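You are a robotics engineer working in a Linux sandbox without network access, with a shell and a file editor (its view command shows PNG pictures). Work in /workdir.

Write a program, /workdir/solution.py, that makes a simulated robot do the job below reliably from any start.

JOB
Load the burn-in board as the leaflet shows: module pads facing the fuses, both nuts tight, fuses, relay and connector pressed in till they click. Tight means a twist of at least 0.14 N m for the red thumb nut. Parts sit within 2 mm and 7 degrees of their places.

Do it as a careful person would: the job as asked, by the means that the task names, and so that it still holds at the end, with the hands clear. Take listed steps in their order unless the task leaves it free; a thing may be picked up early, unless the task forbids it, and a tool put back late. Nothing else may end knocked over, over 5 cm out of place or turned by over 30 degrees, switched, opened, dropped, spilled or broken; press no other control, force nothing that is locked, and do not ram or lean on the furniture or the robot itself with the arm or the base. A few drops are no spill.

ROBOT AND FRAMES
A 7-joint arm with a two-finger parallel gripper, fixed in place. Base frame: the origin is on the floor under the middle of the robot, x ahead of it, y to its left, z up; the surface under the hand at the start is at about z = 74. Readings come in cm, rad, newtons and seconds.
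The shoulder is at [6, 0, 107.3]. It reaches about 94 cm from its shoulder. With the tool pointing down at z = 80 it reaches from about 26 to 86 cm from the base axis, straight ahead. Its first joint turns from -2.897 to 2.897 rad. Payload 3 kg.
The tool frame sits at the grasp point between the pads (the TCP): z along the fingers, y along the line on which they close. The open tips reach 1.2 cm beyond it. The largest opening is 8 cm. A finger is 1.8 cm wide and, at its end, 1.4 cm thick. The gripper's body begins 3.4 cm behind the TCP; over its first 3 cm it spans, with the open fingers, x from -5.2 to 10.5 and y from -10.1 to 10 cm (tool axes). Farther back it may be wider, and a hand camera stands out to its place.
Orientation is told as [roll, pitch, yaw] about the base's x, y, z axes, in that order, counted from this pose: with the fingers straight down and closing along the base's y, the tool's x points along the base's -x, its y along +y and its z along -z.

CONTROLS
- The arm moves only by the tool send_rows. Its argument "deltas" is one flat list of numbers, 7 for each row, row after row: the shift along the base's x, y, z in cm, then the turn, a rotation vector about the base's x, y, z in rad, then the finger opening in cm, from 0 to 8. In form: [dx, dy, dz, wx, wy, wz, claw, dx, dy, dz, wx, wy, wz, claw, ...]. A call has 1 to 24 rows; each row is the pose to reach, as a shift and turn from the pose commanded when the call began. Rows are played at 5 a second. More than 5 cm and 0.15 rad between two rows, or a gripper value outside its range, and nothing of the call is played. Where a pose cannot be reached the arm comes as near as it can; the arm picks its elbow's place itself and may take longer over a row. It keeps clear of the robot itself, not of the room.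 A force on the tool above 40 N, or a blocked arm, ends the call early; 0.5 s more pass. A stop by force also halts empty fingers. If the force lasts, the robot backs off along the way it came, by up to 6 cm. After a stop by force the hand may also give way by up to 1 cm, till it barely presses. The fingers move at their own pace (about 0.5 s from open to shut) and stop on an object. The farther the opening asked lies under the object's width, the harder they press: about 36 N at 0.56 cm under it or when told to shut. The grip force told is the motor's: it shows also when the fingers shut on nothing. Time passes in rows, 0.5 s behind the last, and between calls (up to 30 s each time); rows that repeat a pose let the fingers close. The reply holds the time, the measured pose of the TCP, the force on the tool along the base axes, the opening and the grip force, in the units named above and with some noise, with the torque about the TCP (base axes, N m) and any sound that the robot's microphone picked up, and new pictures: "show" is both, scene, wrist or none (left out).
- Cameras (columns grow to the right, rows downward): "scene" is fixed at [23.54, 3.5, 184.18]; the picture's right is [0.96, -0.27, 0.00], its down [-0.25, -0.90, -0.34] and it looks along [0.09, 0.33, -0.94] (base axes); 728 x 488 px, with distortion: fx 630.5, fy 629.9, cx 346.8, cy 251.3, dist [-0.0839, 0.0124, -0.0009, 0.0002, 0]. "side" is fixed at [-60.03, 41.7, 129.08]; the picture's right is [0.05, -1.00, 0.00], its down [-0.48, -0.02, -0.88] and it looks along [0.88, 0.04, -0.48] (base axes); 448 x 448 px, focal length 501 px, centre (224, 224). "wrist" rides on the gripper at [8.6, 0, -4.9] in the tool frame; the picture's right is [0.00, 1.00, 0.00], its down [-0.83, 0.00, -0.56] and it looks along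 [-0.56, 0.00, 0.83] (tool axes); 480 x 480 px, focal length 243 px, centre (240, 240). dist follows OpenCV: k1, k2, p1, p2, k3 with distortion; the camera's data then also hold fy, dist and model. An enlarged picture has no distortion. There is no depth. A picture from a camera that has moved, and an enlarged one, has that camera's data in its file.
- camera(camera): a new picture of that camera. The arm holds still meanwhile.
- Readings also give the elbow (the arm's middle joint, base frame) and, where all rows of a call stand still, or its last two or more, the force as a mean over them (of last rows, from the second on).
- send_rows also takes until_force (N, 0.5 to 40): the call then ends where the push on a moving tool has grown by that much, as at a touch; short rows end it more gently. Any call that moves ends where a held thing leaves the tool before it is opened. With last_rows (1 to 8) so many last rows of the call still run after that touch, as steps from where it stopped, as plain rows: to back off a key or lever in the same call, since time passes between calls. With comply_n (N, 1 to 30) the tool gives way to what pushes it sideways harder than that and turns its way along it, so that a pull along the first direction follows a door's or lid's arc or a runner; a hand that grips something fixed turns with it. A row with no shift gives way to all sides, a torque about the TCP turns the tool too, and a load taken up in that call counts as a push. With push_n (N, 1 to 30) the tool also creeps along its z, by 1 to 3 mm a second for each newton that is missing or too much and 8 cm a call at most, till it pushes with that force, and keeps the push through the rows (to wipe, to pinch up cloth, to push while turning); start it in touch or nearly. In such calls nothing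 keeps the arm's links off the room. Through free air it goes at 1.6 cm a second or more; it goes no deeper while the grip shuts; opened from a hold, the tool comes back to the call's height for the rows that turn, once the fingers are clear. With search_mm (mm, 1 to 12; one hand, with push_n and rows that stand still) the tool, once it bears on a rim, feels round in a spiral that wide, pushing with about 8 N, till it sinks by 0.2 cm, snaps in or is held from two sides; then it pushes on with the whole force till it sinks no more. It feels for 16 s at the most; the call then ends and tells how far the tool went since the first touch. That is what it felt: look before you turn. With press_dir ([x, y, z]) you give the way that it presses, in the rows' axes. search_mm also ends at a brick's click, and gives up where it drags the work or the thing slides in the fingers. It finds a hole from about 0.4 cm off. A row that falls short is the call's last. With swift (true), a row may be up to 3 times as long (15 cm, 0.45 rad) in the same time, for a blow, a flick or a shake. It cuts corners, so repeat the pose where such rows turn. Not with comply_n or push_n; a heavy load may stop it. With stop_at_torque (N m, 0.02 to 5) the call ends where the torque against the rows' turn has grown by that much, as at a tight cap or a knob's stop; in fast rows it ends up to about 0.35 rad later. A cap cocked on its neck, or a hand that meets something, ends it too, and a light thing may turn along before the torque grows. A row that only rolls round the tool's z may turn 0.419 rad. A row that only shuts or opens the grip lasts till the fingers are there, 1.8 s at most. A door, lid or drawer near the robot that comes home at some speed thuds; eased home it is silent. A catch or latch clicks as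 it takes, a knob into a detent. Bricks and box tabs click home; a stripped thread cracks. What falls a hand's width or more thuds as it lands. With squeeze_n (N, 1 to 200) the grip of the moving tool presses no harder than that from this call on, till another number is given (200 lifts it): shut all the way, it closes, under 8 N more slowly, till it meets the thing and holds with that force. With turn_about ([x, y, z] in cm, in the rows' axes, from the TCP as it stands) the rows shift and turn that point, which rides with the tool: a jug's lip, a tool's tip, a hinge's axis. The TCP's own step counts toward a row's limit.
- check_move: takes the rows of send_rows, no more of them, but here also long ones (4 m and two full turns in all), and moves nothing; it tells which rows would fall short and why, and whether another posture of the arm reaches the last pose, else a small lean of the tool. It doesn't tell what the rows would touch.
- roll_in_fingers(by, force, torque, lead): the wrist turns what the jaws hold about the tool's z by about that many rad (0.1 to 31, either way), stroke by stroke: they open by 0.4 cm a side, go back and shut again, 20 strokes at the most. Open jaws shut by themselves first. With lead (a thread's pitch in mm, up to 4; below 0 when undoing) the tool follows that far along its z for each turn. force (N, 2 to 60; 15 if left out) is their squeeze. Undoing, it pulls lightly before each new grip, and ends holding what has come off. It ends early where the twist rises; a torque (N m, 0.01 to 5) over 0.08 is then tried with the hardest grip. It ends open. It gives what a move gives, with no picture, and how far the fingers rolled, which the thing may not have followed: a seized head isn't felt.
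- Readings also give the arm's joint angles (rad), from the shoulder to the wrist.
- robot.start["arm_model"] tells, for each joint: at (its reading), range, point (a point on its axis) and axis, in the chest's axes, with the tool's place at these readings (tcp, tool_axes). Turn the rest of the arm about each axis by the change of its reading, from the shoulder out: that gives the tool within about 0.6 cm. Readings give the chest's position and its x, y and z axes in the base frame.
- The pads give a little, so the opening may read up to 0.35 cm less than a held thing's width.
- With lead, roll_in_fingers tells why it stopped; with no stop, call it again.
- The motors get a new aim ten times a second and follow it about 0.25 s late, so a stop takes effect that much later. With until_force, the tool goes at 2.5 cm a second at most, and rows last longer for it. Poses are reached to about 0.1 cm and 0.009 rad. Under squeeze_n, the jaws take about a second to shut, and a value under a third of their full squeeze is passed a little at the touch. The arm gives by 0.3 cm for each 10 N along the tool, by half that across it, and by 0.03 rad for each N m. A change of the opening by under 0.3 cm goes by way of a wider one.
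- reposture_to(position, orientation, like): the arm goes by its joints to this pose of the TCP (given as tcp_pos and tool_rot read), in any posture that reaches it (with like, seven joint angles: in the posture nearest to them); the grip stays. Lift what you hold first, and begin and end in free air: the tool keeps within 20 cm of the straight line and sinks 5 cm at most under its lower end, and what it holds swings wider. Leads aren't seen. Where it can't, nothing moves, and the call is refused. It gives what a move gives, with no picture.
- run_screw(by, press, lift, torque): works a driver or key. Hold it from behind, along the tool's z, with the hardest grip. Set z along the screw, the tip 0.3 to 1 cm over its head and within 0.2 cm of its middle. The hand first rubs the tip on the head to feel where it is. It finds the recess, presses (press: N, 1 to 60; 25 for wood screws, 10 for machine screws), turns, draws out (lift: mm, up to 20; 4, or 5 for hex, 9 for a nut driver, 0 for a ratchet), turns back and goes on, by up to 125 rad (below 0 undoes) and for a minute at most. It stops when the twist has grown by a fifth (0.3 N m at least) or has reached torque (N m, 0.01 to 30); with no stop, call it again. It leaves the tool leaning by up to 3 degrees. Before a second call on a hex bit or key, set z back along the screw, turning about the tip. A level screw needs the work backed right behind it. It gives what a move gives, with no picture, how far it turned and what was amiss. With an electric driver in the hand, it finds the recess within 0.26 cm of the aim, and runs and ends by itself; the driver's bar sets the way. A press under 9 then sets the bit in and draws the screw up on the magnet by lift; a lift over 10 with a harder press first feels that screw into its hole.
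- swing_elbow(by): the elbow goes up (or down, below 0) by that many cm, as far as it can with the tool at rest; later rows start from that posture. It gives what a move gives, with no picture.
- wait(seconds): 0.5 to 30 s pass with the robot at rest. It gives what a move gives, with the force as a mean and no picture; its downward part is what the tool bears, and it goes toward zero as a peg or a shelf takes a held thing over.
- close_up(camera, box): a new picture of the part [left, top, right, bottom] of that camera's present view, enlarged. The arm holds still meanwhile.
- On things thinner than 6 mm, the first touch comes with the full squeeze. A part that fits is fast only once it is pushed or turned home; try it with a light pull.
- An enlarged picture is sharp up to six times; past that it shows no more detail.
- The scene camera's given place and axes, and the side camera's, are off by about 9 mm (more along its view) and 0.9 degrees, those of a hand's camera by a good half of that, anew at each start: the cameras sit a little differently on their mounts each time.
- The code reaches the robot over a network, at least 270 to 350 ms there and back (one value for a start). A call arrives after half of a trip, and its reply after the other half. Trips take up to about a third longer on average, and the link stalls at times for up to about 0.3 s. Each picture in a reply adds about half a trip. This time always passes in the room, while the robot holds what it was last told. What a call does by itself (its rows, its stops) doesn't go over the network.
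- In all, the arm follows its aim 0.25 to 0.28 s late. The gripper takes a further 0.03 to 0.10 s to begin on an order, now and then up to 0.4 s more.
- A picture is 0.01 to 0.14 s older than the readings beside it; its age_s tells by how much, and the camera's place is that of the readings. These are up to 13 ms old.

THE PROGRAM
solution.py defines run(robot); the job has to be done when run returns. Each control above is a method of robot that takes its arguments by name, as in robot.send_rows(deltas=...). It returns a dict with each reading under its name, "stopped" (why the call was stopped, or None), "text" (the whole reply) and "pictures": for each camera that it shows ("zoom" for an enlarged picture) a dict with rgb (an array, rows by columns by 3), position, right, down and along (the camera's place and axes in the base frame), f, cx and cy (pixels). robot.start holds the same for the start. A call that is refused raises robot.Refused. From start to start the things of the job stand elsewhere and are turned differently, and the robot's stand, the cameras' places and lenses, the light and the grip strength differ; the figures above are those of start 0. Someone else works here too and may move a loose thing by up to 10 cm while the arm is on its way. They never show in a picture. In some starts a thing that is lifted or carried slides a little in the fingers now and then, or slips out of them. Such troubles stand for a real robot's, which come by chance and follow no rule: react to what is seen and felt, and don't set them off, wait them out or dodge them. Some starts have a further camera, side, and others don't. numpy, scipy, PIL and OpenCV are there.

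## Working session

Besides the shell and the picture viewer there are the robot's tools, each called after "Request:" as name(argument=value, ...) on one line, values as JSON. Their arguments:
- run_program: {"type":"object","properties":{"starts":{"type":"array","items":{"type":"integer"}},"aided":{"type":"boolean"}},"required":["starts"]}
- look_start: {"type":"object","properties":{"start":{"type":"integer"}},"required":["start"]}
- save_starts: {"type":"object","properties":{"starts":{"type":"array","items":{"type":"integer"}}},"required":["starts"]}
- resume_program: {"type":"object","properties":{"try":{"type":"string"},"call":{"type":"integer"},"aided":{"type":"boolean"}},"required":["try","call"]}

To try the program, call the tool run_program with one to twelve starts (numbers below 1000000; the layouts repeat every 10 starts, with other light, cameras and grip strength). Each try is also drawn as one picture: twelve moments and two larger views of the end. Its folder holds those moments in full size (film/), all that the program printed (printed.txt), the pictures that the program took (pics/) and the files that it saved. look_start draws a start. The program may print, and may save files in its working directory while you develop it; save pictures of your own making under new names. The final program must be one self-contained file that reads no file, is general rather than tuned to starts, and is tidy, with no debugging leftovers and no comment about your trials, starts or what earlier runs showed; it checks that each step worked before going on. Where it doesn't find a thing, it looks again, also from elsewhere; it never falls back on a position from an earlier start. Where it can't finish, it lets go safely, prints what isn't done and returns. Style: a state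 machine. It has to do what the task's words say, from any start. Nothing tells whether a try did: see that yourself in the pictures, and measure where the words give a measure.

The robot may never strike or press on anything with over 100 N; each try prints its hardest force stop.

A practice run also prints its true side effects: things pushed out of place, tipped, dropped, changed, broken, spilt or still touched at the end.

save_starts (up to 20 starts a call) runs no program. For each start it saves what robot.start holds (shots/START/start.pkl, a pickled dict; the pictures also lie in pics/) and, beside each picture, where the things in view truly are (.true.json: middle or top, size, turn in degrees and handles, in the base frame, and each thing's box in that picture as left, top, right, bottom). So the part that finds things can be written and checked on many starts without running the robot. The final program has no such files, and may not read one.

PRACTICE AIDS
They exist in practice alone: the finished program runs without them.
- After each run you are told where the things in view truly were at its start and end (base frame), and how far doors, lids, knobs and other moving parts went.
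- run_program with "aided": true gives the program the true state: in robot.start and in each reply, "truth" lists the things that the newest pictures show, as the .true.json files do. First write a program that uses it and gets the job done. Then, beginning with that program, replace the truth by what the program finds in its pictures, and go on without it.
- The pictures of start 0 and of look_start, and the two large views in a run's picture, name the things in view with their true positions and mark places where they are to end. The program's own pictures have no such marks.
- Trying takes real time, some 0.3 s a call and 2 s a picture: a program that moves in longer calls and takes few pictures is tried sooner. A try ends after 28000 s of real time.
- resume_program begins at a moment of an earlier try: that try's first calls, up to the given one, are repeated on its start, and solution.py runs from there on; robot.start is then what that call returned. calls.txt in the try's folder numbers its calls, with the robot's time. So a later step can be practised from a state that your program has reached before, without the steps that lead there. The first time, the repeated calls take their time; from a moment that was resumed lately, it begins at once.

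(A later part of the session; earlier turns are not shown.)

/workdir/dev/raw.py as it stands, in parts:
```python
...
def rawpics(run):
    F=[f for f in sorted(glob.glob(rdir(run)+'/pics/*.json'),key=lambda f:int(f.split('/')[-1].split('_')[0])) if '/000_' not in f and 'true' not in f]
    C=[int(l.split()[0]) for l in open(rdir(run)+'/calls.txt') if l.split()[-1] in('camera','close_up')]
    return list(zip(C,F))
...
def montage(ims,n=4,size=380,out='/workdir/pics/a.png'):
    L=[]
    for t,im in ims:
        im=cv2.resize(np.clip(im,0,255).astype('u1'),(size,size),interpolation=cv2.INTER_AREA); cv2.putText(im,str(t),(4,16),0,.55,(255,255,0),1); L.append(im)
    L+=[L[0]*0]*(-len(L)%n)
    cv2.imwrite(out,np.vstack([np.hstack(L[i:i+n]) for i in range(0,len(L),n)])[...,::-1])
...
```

```bash
cd /workdir; cat src/45_plan*; cat dev/raw.py; cat dev/t93.py
```

```text
# ------------------------------------------------------------------------------------ planning

PLAY = 0.7  # how much wider than a part the fingers open
MAX_LEAN = 62 * DEG
STAGING_MIDDLE, STAGING_HALF = (0, -3), (48, 14)  # the part of the table to lay things down on
HAND = np.concatenate([
    Shape(box("", 0, 0, 4.0, 20.4, -5.0, -3.4), box("", 0, 0, 6.4, 20.6, -10, -5.0), box("", -4.4, 0, 2.4, 7, -8.4, -4.5),
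          box("", 6, 0, 7, 3, -10, -8), rod("", 0, 0, 10, -26, -10)).surface(1.0),
    CAMERA @ Shape(box("", 0, 0.58, 2.5, 2.75, -3.6, -0.9)).surface(0.7)])
WRIST = unit(Shape(box("", 0, 0, 2, 2, -1, 1)).surface(0.5)) * 7

# Ways to bear on a hold: the room kept round the fingers, their shift along the tool's x, and a cost.
STANCES = [(margin, shift, extra + 0.6 * abs(shift))
           for margin, extra in ((0.35, 0), (0.15, 1), (0.1, 2.5)) for shift in (0, 0.3, -0.3, 0.6, -0.6, 0.9, -0.9)]

# The tool's pose in the part's frame, what it bears on, and where the part is to go.
Move = namedtuple("Move", "grasp hold target cost")


@lru_cache(maxsize=None)
def finger_points(*widths):
    return np.concatenate([fingers(width).surface(0.3) for width in widths])


@lru_cache(maxsize=32)
def approaches(holds):
    """All the pairs of a hold and a tool orientation, in the part's frame, that closes on it."""
    pairs = [(hold, turn(hold.axis * angle) @ np.c_[hold.across, closing, np.cross(hold.across, closing)])
             for hold in holds for closing in (hold.axis, -hold.axis) for angle in np.arange(0, 360, 3) * DEG]
    return [hold for hold, _ in pairs], np.array([rot for _, rot in pairs])


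def hand_margin(finger_margin):
    return 0.8 if finger_margin > 0.1 else 0.3


def weakness(hold, grasp):
    """A cost for the pads bearing on too little of the part."""
    cover = hold.cover(grasp)
    if hold.strip:
        return np.inf if cover < 0.55 else 0
    return np.inf if cover * hold.area < 0.08 else max(0.35 / (cover * hold.area) - 0.5, 0)


class Planner:
    """Chooses grasps, viewpoints and routes that the arm reaches and that touch nothing."""

    def __init__(self, kinematics, terrain):
        self.kinematics, self.terrain = kinematics, terrain
        self.solved = {}

    def joints(self, tool):
        """The joint angles that reach a tool pose with the wrist clear of everything, or None."""
        key = (*np.round(tool.pos / 1.5), *np.round(tool.rot[:, 1:].ravel() * 30))
        if key not in self.solved:
            joints = self.kinematics.solve(tool)
            if joints is not None and self.terrain.intrusion(WRIST + self.kinematics.forward(joints)[1][4], 2) > 0:
                joints = None
            self.solved[key] = joints
        return self.solved[key]

    def reaches(self, tool):
        """Whether the arm can come straight down to a pose."""
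        return all(self.joints(tool.raised(height)) is not None for height in (0, 4.5, 9))

    def headroom(self, tool, margin, cargo=()):
        """How far the hand, at any opening, and what it carries stay over the things below."""
        points = np.concatenate([HAND, finger_points(0, 3, 6, 8)[::3], np.reshape(cargo, (-1, 3))])
        return -self.terrain.intrusion(tool @ points, margin)

    def vantage(self, point, poses):
        """The first of some poses that is free and in reach, swung about a point as far as needed."""
        axis = unit(np.cross(point - self.kinematics.shoulder, EZ)) * np.sign(self.kinematics.distance(point) - 45)
        for yaw in (0, 0.7, -0.7, 1.5, -1.5, 2.3, -2.3, np.pi):
            for lean in (0, 10, 20, 30, 42):
                for pose in poses:
                    pose = pose.swung(turn(axis * lean * DEG) @ turn(EZ * yaw), point)
                    if self.headroom(pose, 0.8) > 1.5 and self.joints(pose) is not None:
                        return pose
        return None

    def havens(self, tool):
        """Upright poses high in the open, the nearest to a tool pose first."""
        places = [self.terrain.table @ (x, -6, 32) for x in (-30, 0, 30)]
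        return [Pose(place, tool_rotation(self.kinematics.azimuth(place) + TWIST_MIDDLE + twist))
                for place in sorted(places, key=lambda place: np.linalg.norm(place - tool.pos)) for twist in (0, 1.5, -1.5)]

    def backed_off(self, kind, hold, grasp, pose, margin):
        """A grasp drawn up along the pads till the hand is clear with the part at a pose."""
        tool = pose @ grasp
        lift = max(self.terrain.intrusion(tool @ finger_points(hold.width, hold.width + PLAY), margin) + kind.clearance,
                   self.terrain.intrusion(tool @ HAND, hand_margin(margin)) + 0.4, 0)
        up = pose.rot[2] - grasp.rot[:, 1] * (pose.rot[2] @ grasp.rot[:, 1])
        return grasp.shifted(up * lift / (up @ up))

    def astride(self, kind, pose):
        """Whether a hollow round part stands astride a ridge, where it may be caught."""
        points = pose @ kind.shape.surface(0.2)
        sunk = points[self.terrain.intrusions(points, 0.1) > 0.1, :2] if kind.round and tilt(pose.rot) < 0.4 else []
        return any(np.linalg.norm(a - b) > 1.35 for a, b in product(sunk, sunk))

    def options(self, holds, pose, targets, facing, max_lean):
        """(cost, approach, target, stance) numbers for a move, cheapest first, before any check for room."""
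        holds, rots = approaches(holds)
        ups = np.array([target.rot[2] for target, _ in targets])
        shoulder = self.kinematics.shoulder
        homeward = np.array([unit((shoulder - target.pos) * (1, 1, 0)) @ target.rot for target, _ in targets])
        pick = np.arccos(np.clip(-rots[:, :, 2] @ pose.rot[2], -1, 1))[:, None]
        place = np.arccos(np.clip(-rots[:, :, 2] @ ups.T, -1, 1))
        averted = np.linalg.norm(facing) - rots[:, :, 0] @ (facing @ pose.rot)
        costs = (np.array([hold.cost for hold in holds]) + 0.15 * averted)[:, None]
        costs = costs + pick + 1.3 * place + 0.1 * (1 - rots[:, :, 0] @ homeward.T) + [cost for _, cost in targets]
        costs[(pick > MAX_LEAN) | (place > max_lean)] = np.inf
        costs = costs[..., None] + [stance[2] for stance in STANCES]
        order = np.flatnonzero(np.isfinite(costs))
        order = order[np.argsort(costs.flat[order])]
        return zip(costs.flat[order], *np.unravel_index(order, costs.shape))

    def plan(self, kind, holds, pose, targets, facing, max_lean=MAX_LEAN, sway=0.0):
        """The best move of a part to one of some (pose, cost) targets, or None.

        `facing` is the direction in which the tool's x had best point at the pick; the longer, the more that counts.
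        """
        options = self.options(holds, pose, targets, facing, max_lean)
        holds, rots = approaches(holds)
        best, picks = None, {}
        for cost, approach, number, stance in options:
            limit = best.cost - 0.05 if best else np.inf
            if cost >= limit:
                break
            hold, target = holds[approach], targets[number][0]
            if (approach, stance) not in picks:
                picks[approach, stance] = self.pick(kind, hold, rots[approach], pose, *STANCES[stance][:2])
            grasp, weak = picks[approach, stance]
            if cost + weak >= limit:
                continue
            pointing = (target @ grasp).rot[:, 2]
            ease = np.clip(angle_between(pointing, -EZ) - 30 * DEG, 0, sway)
            if ease:
                target = kind.swayed(target, turn(unit(np.cross(pointing, -EZ)) * ease))
            grasp = self.backed_off(kind, hold, grasp, target, 0.15)
            cost += weakness(hold, grasp)
            if cost < limit and self.reaches(target @ grasp):
                least = self.backed_off(kind, hold, grasp, pose, min(STANCES[stance][0], 0.15))
                if least.step_to(grasp)[:3] @ pose.rot[2] > -0.02:
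                    best = Move(grasp, hold, target, cost)
        return best

    def pick(self, kind, hold, rot, pose, margin, shift):
        """The deepest grasp from one direction on a part where it lies, and a cost for its weakness."""
        grasp = self.backed_off(kind, hold, Pose(hold.aim + rot @ (shift, 0, PAD / 2 - TIP), rot), pose, margin)
        weak = weakness(hold, grasp)
        return grasp, weak if weak < np.inf and self.reaches(pose @ grasp) else np.inf

    def pinching(self, kind, pose, seat):
        """The move that takes a flat fuse by its top end, to be set in once it is swung upright; or None."""
        grasp = min((same @ PINCH for same in kind.symmetries), key=lambda grasp: (pose @ grasp).rot[2, 2])
        tool, hold = pose @ grasp, kind.holds[0]
        if angle_between(tool.rot[:, 2], -EZ) > 0.2 or not self.reaches(tool):
            return None
        if np.linalg.norm(self.backed_off(kind, hold, grasp, pose, 0.2).pos - grasp.pos) > 0.08:
            return None
        swung = align(grasp.rot[:, 2], -EZ) @ grasp.rot
        return Move(grasp, hold, min((seat @ same for same in kind.symmetries),
                                     key=lambda target: target.rot @ swung[:, 0] @ seat.rot[:, 1]), 0)

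    def spots(self):
        """A few places on the table, roomy and in easy reach, to lay a part down on."""
        table, step = self.terrain.table, 5
        room = cv2.distanceTransform(np.uint8(self.terrain.heights < 0.05), cv2.DIST_L2, 3)[::step, ::step]
        flat = np.moveaxis(np.indices(room.shape), 0, -1) * step * Terrain.CELL + Terrain.CORNER
        points = table @ np.dstack([flat, np.zeros(room.shape)])
        reach = np.linalg.norm((points - self.kinematics.shoulder)[..., :2], axis=-1)
        merit = np.minimum(room * Terrain.CELL, 5.5) - 0.08 * np.abs(reach - 50) - 0.01 * np.abs(flat[..., 0])
        merit[(np.abs(flat - STAGING_MIDDLE) > STAGING_HALF).any(-1) | (room * Terrain.CELL < 3)] = -np.inf
        spots = []
        while len(spots) < 4 and merit.max() > -np.inf:
            best = np.unravel_index(merit.argmax(), merit.shape)
            spots.append(points[best])
            merit[np.linalg.norm(flat - flat[best], axis=-1) < 12] = -np.inf
        return spots

    def laying(self, kind, pose, facing, rest, spot):
        """The best move that lays a part on a spot in a given rest, and the pose that it settles in; or None."""
        holds = kind.holds + kind.spare_holds + (() if kind.round and abs(pose.rot[2, 2]) > 0.9 else kind.rough_holds(pose))
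        # A lying part is best taken with its top away from the robot, and a fuse the other way round.
        top = unit((spot - self.kinematics.shoulder) * (1, 1, 0)) * (-1 if kind in FUSES.values() else 1)
        places = [kind.resting(self.terrain.table.rot @ turn(EZ * yaw) @ rest, spot) for yaw in kind.yaws(rest, 30 * DEG)]
        targets = [(place @ same, (1 - place.rot[:, 2] @ top) * (1 if kind in FUSES.values() else 3))
                   for place in places for same in kind.symmetries]
        move = self.plan(kind, holds, pose, targets, facing, sway=kind.sway)
        return move and (move, min((place for place, _ in targets), key=lambda place: -np.sum(place.rot * move.target.rot)))

    def staging(self, kind, pose, facing):
        """A move that rests a part as usual in the open, or else lays it so that this can follow."""
        usual, moves = kind.rests[0], []
        for rest, spot in product([usual, *sorted(kind.rests[1:], key=tilt)], self.spots()):
            move, settled = self.laying(kind, pose, facing, rest, spot) or (None, None)
            if move and (rest is usual or self.laying(kind, settled, facing, usual, spot)):
                return move
            moves += [move] if move else []
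            if len(moves) == 6:
                break
        return next(iter(moves), None)

    def slides(self, kind, pose, way):
        """(merit, length) for the pushes one way that a part can follow; the merit is the level room at their end."""
        terrain, middle = self.terrain, pose @ kind.shape.middle
        points = middle + 0.8 * (pose @ kind.points - middle)
        caught = max(terrain.intrusion(points, 0), 0)
        ring = np.array([turn(EZ * yaw)[0] for yaw in np.arange(0, 360, 15) * DEG])
        under = np.concatenate([ring * kind.shape.radius * share for share in (0.3, 0.8)])
        around = np.concatenate([ring * (kind.shape.radius + room) for room in (0, 0.7, 1.4, 2.1)])
        for length in np.arange(0.5, 12, 0.5):
            end = terrain.floor(middle + way * length)
            if terrain.intrusion(points + way * length, 0) > caught + 0.2:
                break
            if length > 1 and (terrain.table.inv @ end)[1] > TABLE_FRONT + 5:
                uneven = np.mean(np.abs(terrain.intrusions(end + under, 0)) > 0.15)
                yield np.mean(terrain.intrusions(end + around, 0) < 0.15) - uneven - 0.03 * length, length

    def skimming(self, tool):
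        """How far the shut fingers have to rise from a pose to be clear."""
        return max(self.terrain.intrusion(tool @ finger_points(0), 0.1) + 0.12,
                   self.terrain.intrusion(tool @ HAND, 0.4) + 0.4, 0)

    def push_starts(self, kind, pose, way):
        """(cost, pose) for the shut fingers behind a part, and how far over that they would still catch it."""
        points, middle = pose @ kind.points, pose @ kind.shape.middle
        low, top = (points[:, 2].min() + middle[2]) / 2 - 0.2, points[:, 2].max()
        for quarter, askew, lean in product(range(4), (0, 0.4, -0.4), (0, 0.35, -0.35)):
            rot = tool_rotation(heading(way) + quarter * np.pi / 2 + askew) @ turn(EY * lean)
            tips = finger_points(0) @ rot.T
            tips = tips[tips[:, 2] < tips[:, 2].min() + top - low]
            back = ((middle - points) @ way).max() + 0.3 + (tips @ way).max()
            for aside in (0, 0.3, -0.3, 0.6, -0.6):
                start = Pose(np.r_[middle[:2], low - tips[:, 2].min()] - way * back + np.cross(EZ, way) * aside, rot)
                slack = top - 0.25 - low - 0.8 * abs(lean)
                if self.skimming(start) < slack:
                    yield 0.2 * (abs(askew) + abs(aside) + abs(lean)), start, slack

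    def drag_starts(self, kind, pose):
        """Likewise for the shut fingers on top of a flat part, which they can draw along any way."""
        points = pose @ kind.points
        face = points[points[:, 2] > points[:, 2].max() - 0.08]
        for yaw, x, y in product(np.arange(0, 360, 30) * DEG, *[(0, 0.4, -0.4, 0.8, -0.8)] * 2):
            start = Pose(face.mean(0) + (x, y, TIP), tool_rotation(yaw))
            if np.ptp(points[:, 2]) < 0.7 and not self.skimming(start):
                yield 0.3 + 0.2 * np.hypot(x, y), start, 0.01

    def nudging(self, kind, pose):
        """The shut fingers' poses before and after a stroke that brings a part toward the open; or None."""
        ways = [turn(EZ * yaw) @ self.terrain.table.rot[:, 0] for yaw in np.arange(0, 360, 15) * DEG]
        best, stroke = -np.inf, None
        slides = [(sorted(self.slides(kind, pose, way), reverse=True), way) for way in ways]
        drags = sorted(self.drag_starts(kind, pose), key=lambda drag: drag[0])[:24]
        for ends, way in sorted((slide for slide in slides if slide[0]), key=lambda slide: -slide[0][0][0]):
            for cost, start, slack in [*self.push_starts(kind, pose, way), *drags] if ends[0][0] > best + 0.05 else ():
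                lifts = [self.skimming(start.shifted(way * run)) for run in np.arange(0, 12.5, 0.5)]
                for merit, length in ends:
                    lift = max(lifts[:int(2 * length) + 2])
                    poses = start.raised(lift), start.raised(lift).shifted(way * (length + 0.3))
                    if lift < slack and merit - cost - 0.2 * lift > best and all(map(self.reaches, poses)):
                        best, stroke = merit - cost - 0.2 * lift, poses
        return stroke

    def route(self, start, goal, cargo):
        """Waypoints between two: up as far as needed, across clear of the leaflet and the arm's base, and down."""
        table, shoulder, found = self.terrain.table, self.kinematics.shoulder, []
        middle = Waypoint(*((a + b) / 2 for a, b in zip(start, goal)))
        depth = (table.inv @ middle.pos)[1]
        least = min(40, np.linalg.norm(start.pos - goal.pos))
        # A leaning tool is set upright on a long way, or the wrist might flip and the elbow drift.
        winding = np.linalg.norm(start.lean) + np.linalg.norm(goal.lean) > 0.6 and (
            least > 15 or np.linalg.norm(start.lean - goal.lean) > 0.5)
        for shift in {0, np.clip(depth + 2, 0, 12), np.clip(depth + 12, 0, 25)}:
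            place = middle.pos - shift * table.rot[:, 1]
            place += unit((place - shoulder) * (1, 1, 0)) * max(least - self.kinematics.distance(place), 0)
            upright = winding and self.kinematics.distance(place) < 72
            via = middle._replace(pos=place, lean=middle.lean * (not upright))
            path = [start, via, goal] if upright or not np.allclose(place, middle.pos) else [start, goal]
            needed = [(pose.pos[2], 1.2 - self.headroom(pose, 2, cargo)) for pose in rows_through(path)]
            cruise = max((z + lift for z, lift in needed if lift > 0), default=0)
            path = [start, *(point.at_least(cruise) for point in path), goal]
            found.append((len(rows_through(path)), shift, path))
        return min(found)[2]
from st import *
def rawpics(run):
    F=[f for f in sorted(glob.glob(rdir(run)+'/pics/*.json'),key=lambda f:int(f.split('/')[-1].split('_')[0])) if '/000_' not in f and 'true' not in f]
    C=[int(l.split()[0]) for l in open(rdir(run)+'/calls.txt') if l.split()[-1] in('camera','close_up')]
    return list(zip(C,F))
def rawview(f,mount=None,gain=1.0):
    d=json.load(open(f)); d['rgb']=np.array(Image.open(f[:-5]+'.png').convert('RGB'))
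    v=View(d,mount or Pose(),gain); v.tool=v.told@CAMERA.inv; v.blockers=[(fingers(8),v.tool)]; return v
def setup(run):
    P=rawpics(run); v=rawview(P[1][1]); s,b=spot_board(v); g=white_balance(v,b)
    V=[rawview(f,None,g) for c,f in P[2:10]]; r=calibrate(V,b); return P,g,r,V
def montage(ims,n=4,size=380,out='/workdir/pics/a.png'):
    L=[]
    for t,im in ims:
        im=cv2.resize(np.clip(im,0,255).astype('u1'),(size,size),interpolation=cv2.INTER_AREA); cv2.putText(im,str(t),(4,16),0,.55,(255,255,0),1); L.append(im)
    L+=[L[0]*0]*(-len(L)%n)
    cv2.imwrite(out,np.vstack([np.hstack(L[i:i+n]) for i in range(0,len(L),n)])[...,::-1])
if __name__=='__main__':
    for run in sys.argv[1:]:
        P,g,r,V=setup(run); print(run,Pose().step_to(r[0]).round(4),r[1].pos.round(2),round(heading(r[1].rot[:,0])/DEG,2),[round((r[1].inv@v.pose.pos)[2]) for v in V])
from raw import *
import time
P,g,r,V=setup('053_start648'); F=dict(P); mount,board=r
e=[e for e in entries('052_start638') if e[0]=='state' and e[3]=='inspect' and revive(e,False).slot.name=='hood 6'][0]; j=revive(e)
W=j.world; W.move_board(board); view=lambda c: rawview(F[c],mount,g)
first=[c for c,f in P[10:21]]; print(first)
W0=World(board); W0.find_fixtures([view(c) for c in first]); show=lambda W:[((W.board.inv@p.pos).round(1).tolist(),round((heading(p.rot[:,0])-heading(W.board.rot[:,0]))/DEG,1)) for p in W.fixtures.values()]
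print('first',show(W0)); W.fixtures=W0.fixtures
views=[view(c) for c in (311,312,314,315,316,317,318,320,321,322,323,324)]
W.find_board(views[0]); print(W.find_fixtures(views),'later',show(W)); W.parts=[p for p in W.parts if p.installed]; W.find_parts(views); W.find_clutter(views)
p=j.part=W.loose(HOOD)[0]; B=W.board
j.world=W
for a,b in ((341,343),(357,359),(406,408),(463,465)):
    va,vb=view(a),view(b); p.pose=p.pose.shifted(va.at_height(va.size/2,74.8)-p.middle) if a==357 else p.pose
    if a==341: p.pose=p.pose.shifted(va.at_height(va.size/2,75.3)-p.middle)
    ok=W.locate(p,[va,vb]); j.arm.aim=vb.tool; t=time.time(); m=j.plan(p,True); print(round(time.time()-t,1),end=" ")
    print(a,ok,(B.inv@p.middle).round(2),'axis',(p.pose.rot[:,2]@B.rot).round(2),m and (j.onward.__name__,round(m.cost,2),[round(angle_between((q@m.grasp).rot[:,2],-EZ)/DEG) for q in (p.pose,m.target)],(B.inv@m.target.pos).round(1),(m.target.rot[:,2]@B.rot).round(2)),[(B.inv@s).round(1).tolist()[:2] for s in j.planner.spots()])
```

```bash
cd /workdir; cat src/35_world*
```

```text
# --------------------------------------------------------------------------------------- world

TABLE_COLOUR = np.array([128, 143, 150])
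# The rounds of a search for parts: the kinds, how many of their rests, the freedoms of the fit and the least merit.
SEARCHES = [([PLATE], 1, FREE, 0.3), (KINDS, 1, SLIDING, 0.62), (KINDS, None, SLIDING, 0.5),
            ([MODULE], 1, SLIDING, 0.35), (KINDS, None, ROCKING, 0.35)]


def white_balance(view, board):
    """The gains that give the table before and behind the board its usual colour."""
    spots = np.array([(x, y, -BOARD_HEIGHT) for x in range(-12, 13) for y in (-16, -14, -12, 11, 13)])
    return TABLE_COLOUR / np.maximum(np.median(view.sample(view.project(board @ spots)[None])[0], axis=0), 30)


class Terrain:
    """How high the things stand over each spot of the table."""

    CELL = 0.1
    CORNER, SIZE = np.array([-75, -35]), np.array([1500, 800])

    def __init__(self, table, things, heights=None):
        self.table = table
        self.heights = np.zeros(self.SIZE, np.float32) if heights is None else heights.copy()
        self.widened = {}
        for shape, pose in things:
            self._add(shape, table.inv @ pose)

    def _cells(self, points):
        return np.clip(np.round((points[..., :2] - self.CORNER) / self.CELL).astype(int), 0, self.SIZE - 1)

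    def _add(self, shape, pose):
        for index, corners in enumerate(shape.corners):
            cells = self._cells(pose @ corners)
            (x0, y0), (x1, y1) = cells.min(0), cells.max(0) + 1
            spots = np.moveaxis(np.mgrid[x0:x1, y0:y1], 0, -1) * self.CELL + self.CORNER
            origins = pose.inv @ np.concatenate([spots, np.full((*spots.shape[:2], 1), 100)], -1)
            patch = self.heights[x0:x1, y0:y1]
            np.maximum(patch, 100 - shape.entry(index, origins, -pose.rot[2]), out=patch)

    def heights_within(self, margin):
        if margin not in self.widened:
            size = 2 * round(margin / self.CELL) + 1
            around = cv2.getStructuringElement(cv2.MORPH_ELLIPSE if margin < 1 else cv2.MORPH_RECT, (size, size))
            self.widened[margin] = cv2.dilate(self.heights, around)
        return self.widened[margin]

    def intrusions(self, points, margin):
        """How far each point would have to rise to lie over all that is within margin of it."""
        local = self.table.inv @ points
        return self.heights_within(margin)[tuple(self._cells(local).T)] - local[:, 2]

    def intrusion(self, points, margin):
        return float(self.intrusions(points, margin).max())

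    def floor(self, point):
        """The point on the surface that a small part would rest on there."""
        x, y = self._cells(self.table.inv @ point)
        patch = self.heights[max(x - 8, 0):x + 9, max(y - 8, 0):y + 9]
        return np.r_[point[:2], self.table.pos[2] + np.median(patch)]


class Part:
    """One of the parts: where it is, whether it is set in, and how often it has given trouble."""

    def __init__(self, kind, pose):
        self.kind, self.pose = kind, pose
        self.installed, self.troubles = False, 0

    @property
    def middle(self):
        return self.pose @ self.kind.shape.middle


class World:
    """All that is known to be on the table."""

    def __init__(self, board):
        self.board = self.laid_board = board
        self.table = board.raised(-BOARD_HEIGHT)
        self.fixtures = {shape: board @ usual for shape, _, usual in FIXTURES}
        self.clutter, self.parts, self.refuted = [], [], []
        self.ground = self.lay_ground()

    def lay_ground(self):
        self.laid_board = self.board
        installed = [(part.kind.shape, part.pose) for part in self.parts if part.installed]
        return Terrain(self.table, [(BOARD, self.board), *self.fixtures.items(), *installed])

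    def install(self, part):
        part.installed = True
        self.ground = self.lay_ground()

    def things(self, but=None):
        parts = [(part.kind.shape, part.pose) for part in self.parts if part is not but]
        return [(BOARD, self.board), *self.fixtures.items(), *parts]

    def terrain(self, but=None):
        parts = [(part.kind.shape, part.pose) for part in self.loose() if part is not but]
        return Terrain(self.table, parts + self.clutter, self.ground.heights)

    def loose(self, kind=None):
        return [part for part in self.parts if not part.installed and kind in (None, part.kind)]

    def on_board(self, part):
        return BOARD.distance((self.board.inv @ part.middle * (1, 1, 0))[None])[0] < 0.3

    def missing(self, kind):
        return max(kind.count - sum(part.kind is kind for part in self.parts), 0)

    def admit(self, part):
        """Take a part into the list, in the stead of any loose one that was thought to be there."""
        self.parts = [old for old in self.parts if old.installed or not (old is part or self.overlap(part, old))] + [part]

    def move_board(self, board):
        """Take a new pose for the board, and for all that is set into it."""
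        for part in self.parts:
            if part.installed:
                part.pose = board @ self.board.inv @ part.pose
        self.board = board
        if np.abs(self.laid_board.step_to(board) * (1, 1, 1, 10, 10, 10)).max() > 0.08:
            self.ground = self.lay_ground()

    def track_board(self, view, start=None, least=0.33):
        """Follow the board, which slides a little as it is worked on; tells whether it was seen."""
        start = start or self.board
        covers = [part for part in self.parts if part.installed and part.kind is PLATE]
        others = [(part.kind.shape, start @ self.board.inv @ part.pose if part.installed else part.pose)
                  for part in self.parts if part not in covers]
        shape = COVERED_BOARD if covers else BOARD
        board, share = fit([view], shape, start, SLIDING, (0.5, 0.3, 0.15, 0.1, 0.07), others, (1, 1, 0.01))
        if share > least:
            self.move_board(board)
        return share > least

    def find_board(self, view):
        """Place the board anew from a picture of all of it; tells whether it was seen."""
        guesses = [self.board.nudged(np.r_[0, 0, 0, 0, 0, yaw]) for yaw in np.arange(-30, 31, 3) * DEG]
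        return self.track_board(view, least=0.5) or self.track_board(view, search(view, BOARD, guesses, 12)[0][1], 0.5)

    def drop_absent(self, view):
        """Forget the modules that a view of the open board does not show in their sockets."""
        if not any(part.installed and part.kind is PLATE for part in self.parts):
            for part in [part for part in self.parts if part.installed and part.kind is MODULE]:
                if fit([view], MODULE.shape, part.pose, SLIDING, (0.15, 0.1), self.things(but=part), 0.03)[1] < 0.22:
                    self.parts.remove(part)

    def find_fixtures(self, views):
        """Place the trays and the leaflet; tells whether all were seen."""
        shares = []
        for shape, mark, _ in FIXTURES:
            guesses = [self.fixtures[shape].nudged(np.r_[0, 0, 0, 0, 0, yaw]) for yaw in np.arange(-36, 37, 2) * DEG]
            starts = [self.fixtures[shape], *(search(view, mark, guesses, 14)[0][1] for view in views if view.wide)]
            fits = [fit(views, shape, start, SLIDING, (2, 1, 0.5, 0.25, 0.12)) for start in starts]
            pose, share = max(fits, key=lambda result: result[1])
            if share > 0.3:
                self.fixtures[shape] = pose
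            shares.append(share)
        self.ground = self.lay_ground()
        return min(shares) > 0.3

    def unexplained(self, view, colours):
        """For each colour the patches of it in a view that none of the known things accounts for."""
        middle = view.at_height(view.size / 2, self.table.pos[2] + 1)
        scale = view.scale(middle)
        plan = Plan(view, middle, min(0.7 * view.size[0] / scale, 60), min(scale, 10), self.things())
        return {colour: [self.raised_patch(view, patch) for patch in blobs(plan, colour)] for colour in colours}

    def raised_patch(self, view, patch):
        """A patch brought nearer along the line of sight if something high, such as the plate, lies under it."""
        sight = patch.middle - view.pose.pos
        share = (view.cast(self.things(), view.project(patch.middle))[0][0] - 0.5) / np.linalg.norm(sight)
        return patch._replace(middle=view.pose.pos + sight * share) if share < 0.95 else patch

    def best_poses(self, kind, rests, view, point, slack, count, known):
        """The few best (score, pose) of a part resting near a point, each in another rest or yaw."""
        floor = self.ground.floor(point)
        step = min(15 * DEG, 0.7 / kind.shape.radius)
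        guesses = [kind.resting(turn(EZ * yaw) @ rest, floor) for rest in rests for yaw in kind.yaws(rest, step)]
        best = []
        for score, pose in search(view, kind.shape, guesses, slack, known):
            if all(kind.difference(pose, other)[1] > 0.5 for _, other in best):
                best.append((score, pose))
                if len(best) == count:
                    break
        return best

    def put_down(self, kind, pose):
        """The pose moved up or down onto the surface under it."""
        return kind.resting(pose.rot, self.ground.floor(pose @ kind.shape.middle))

    def sightings(self, view, kinds, rests, freedom):
        """(merit, part) for each way to explain a patch of colour in a view as a missing part."""
        kinds = [kind for kind in kinds if self.missing(kind) and view.wide == (kind is PLATE)]
        patches = self.unexplained(view, {cue for kind in kinds for cue in kind.cues}) if kinds else {}
        known = self.things()
        for kind in kinds:
            radius, tried = kind.shape.radius, []
            for patch in (patch for cue in kind.cues for patch in patches[cue]):
                if not (radius ** 2 / 20 < patch.area < 8 * radius ** 2 and view.shows(view.project(patch.middle), 15)
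                        and (self.table.inv @ patch.middle)[1] > TABLE_FRONT
                        and all(np.linalg.norm(patch.middle - other) > 0.6 * radius for other in tried)):
                    continue
                tried.append(patch.middle)
                poses = self.best_poses(kind, kind.rests[:rests], view, patch.middle, 0.8 + 0.5 * radius, 3, known)
                for score, pose in poses:
                    if score > max(0.5 * kind.contrast, 0.8 * poses[0][0]):
                        pose, share = fit([view], kind.shape, self.put_down(kind, pose), freedom,
                                          (0.5, 0.25, 0.12), known)
                        part = Part(kind, kind.squared(pose, self.board.rot[:, 0]))
                        doubt = sum(old.kind is kind and self.overlap(part, old) for old in self.refuted)
                        yield min(score / kind.contrast, 1) * share * 0.55 ** doubt, part

    def find_parts(self, views):
        """Add the missing parts that the views show: first those that plainly rest as usual."""
        for kinds, rests, freedom, least in SEARCHES:
            found = [sighting for view in views for sighting in self.sightings(view, kinds, rests, freedom)]
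            for merit, part in sorted(found, key=lambda sighting: -sighting[0]):
                if merit > least and self.missing(part.kind) and not any(self.overlap(part, old) for old in self.parts):
                    if part.kind is PLATE:
                        part.pose = fit(views, PLATE.shape, part.pose, FREE, (1, 0.5, 0.25, 0.12), self.things())[0]
                    self.parts.append(part)

    def locate(self, part, views):
        """Place a part exactly from close views in two directions; tells whether it is there."""
        kind, others = part.kind, self.things(but=part)
        rests = kind.rests[:1 if kind is PLATE else None]
        guesses = self.best_poses(kind, rests, views[0], part.middle, 2.5, 4, others)
        starts = [part.pose, *(self.put_down(kind, pose) for _, pose in guesses)]
        terrain = self.terrain(but=part)

        def hover(pose):
            return -terrain.intrusion(pose @ kind.points, 0.3)

        pose, share = fit_from_many(views, kind.shape, starts, others, lambda pose: 0.2 * np.clip(hover(pose) - 0.3, 0, 1))
        still_there = fit(views[-1:], kind.shape, pose, SLIDING, (0.1,), others)[1] > 0.15
        if share < (0.45 if -1.5 < hover(pose) < 1.0 else 0.7) or not still_there:
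            return False
        # The two ends of a round part look alike, so it is taken to point as it did before.
        along, top = self.board.rot[:, 0], part.pose.rot[:, 2] + 0.4 * EZ
        pose = kind.squared(pose, along, top)
        ups = [(same.rot.T @ rest[2]) for rest in kind.rests for same in kind.symmetries]
        up = pose.rot @ max(ups, key=lambda up: up @ pose.rot[2])
        resting = self.put_down(kind, pose.swung(align(up, EZ), pose @ kind.shape.middle))
        shift, angle = kind.difference(pose, resting)
        sunk = (pose @ kind.shape.middle)[2] < (resting @ kind.shape.middle)[2]
        if shift < (0.3 if sunk else 0.12) and angle * kind.shape.radius < 0.12:
            pose = fit(views, kind.shape, resting, SLIDING, (0.12, 0.07), others)[0]
        part.pose = kind.squared(pose, along, top)
        return True

    def locate_in_hand(self, part, view, guesses, spread):
        """Place a held part exactly, from the best of some guesses; tells whether it was seen.

        `spread` is how far off a guess may be along the tool's axes and about them.
        """
        shape, others, axes = part.kind.shape, self.things(but=part), view.tool.rot.T
        fits = []
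        for guess in guesses:
            shifts = np.c_[axes, np.zeros((3, 3))]
            turns = np.c_[np.cross(axes, guess.pos - guess @ shape.middle), axes]
            pose, share = fit([view], shape, guess, np.r_[shifts, turns], (0.25, 0.15, 0.1, 0.06), others, spread)
            off = np.r_[axes @ (pose @ shape.middle - guess @ shape.middle), axes @ guess.step_to(pose)[3:]]
            strain = np.sum((off / spread) ** 2)
            fits.append((share - 0.02 * strain, pose))
        merit, pose = max(fits, key=lambda result: result[0])
        if merit > 0.3:
            part.pose = pose
        return merit > 0.3

    def fit_on_axis(self, part, view, start):
        """The (pose, share) of a part that may sit higher or lower in its slot, and a little to one side."""
        freedom = np.array([FREE[2], np.r_[view.tool.rot[:, 1], 0, 0, 0]])
        return fit([view], part.kind.shape, start, freedom, (0.5, 0.3, 0.15, 0.07), self.things(but=part))

    @staticmethod
    def overlap(a, b):
        if np.linalg.norm(a.middle - b.middle) > a.kind.shape.radius + b.kind.shape.radius:
            return False
        a, b = sorted((a, b), key=lambda part: part.kind.shape.radius)
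        return np.mean(b.kind.shape.distance(b.pose.inv @ a.pose @ a.kind.points) < 0.15) > 0.2

    def find_clutter(self, views):
        """Keep the fingers off whatever else is brightly coloured, such as leads."""
        self.clutter = []
        for view in (view for view in views if not view.wide):
            for patches in self.unexplained(view, PAINTS).values():
                for patch in (patch for patch in patches if patch.area > 1.5):
                    shape = Shape(box("", 0, 0, *(patch.size + 0.6), -1, 0.3))
                    self.clutter.append((shape, flat_pose(*patch.middle, patch.yaw)))
```

```bash
cd /workdir/dev; export PYTHONPATH=$PYTHONPATH:.; cat > t95.py <<'E'
from raw import *
P=rawpics('055_start171'); F=dict(P)
cs=[37,39,50,52,53,55,57,61,62,64,78,80,84,85,87,89,108,110,124,126]
montage([(c,np.array(Image.open(F[c][:-5]+'.png').convert('RGB'))) for c in cs],5,330)
E
python3 t95.py; cat st.py | head -40
```

```text
from common import *
import json
from PIL import Image
exec(open('/workdir/dev/hook.py').read(),globals())
def rdir(run): return glob.glob(f'/workdir/runs/{run}*')[0]
def entries(run): return pickle.load(open(rdir(run)+'/states.pkl','rb'))
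def revive(e,full=True):
    j=_loads(e[4])
    if j.world:
        for sh,_ in j.world.clutter: sh.round=False
    if j.world and 'table' not in j.world.__dict__: j.world.table=j.world.board.raised(-BOARD_HEIGHT)
    if j.world and full: j.world.ground=j.world.lay_ground(); j.replan()
    return j
def state(run,call,name=None): return revive([e for e in entries(run) if e[0]=='state' and e[1]==call and name in(None,e[3])][0])
def pics(run,names=None,full=False):
    """(entry, job, view) for each picture"""
    F=[f for f in sorted(glob.glob(rdir(run)+'/pics/*.json'),key=lambda f:int(f.split('/')[-1].split('_')[0])) if '/000_' not in f and 'true' not in f]; E=[e for e in entries(run) if e[0]=='pic']
    for e,f in zip(E,F[max(len(F)-len(E),0):]):
        if names and e[3] not in names: continue
        j=revive(e,full); d=json.load(open(f)); d['rgb']=np.array(Image.open(f[:-5]+'.png').convert('RGB'))
        v=View(d,j.arm.mount,j.arm.gain); v.tool=v.told@getattr(j.arm,'camera',CAMERA).inv; v.blockers=[(fingers(j.arm.width),v.tool)]; yield e,j,v
print=builtins.print
```

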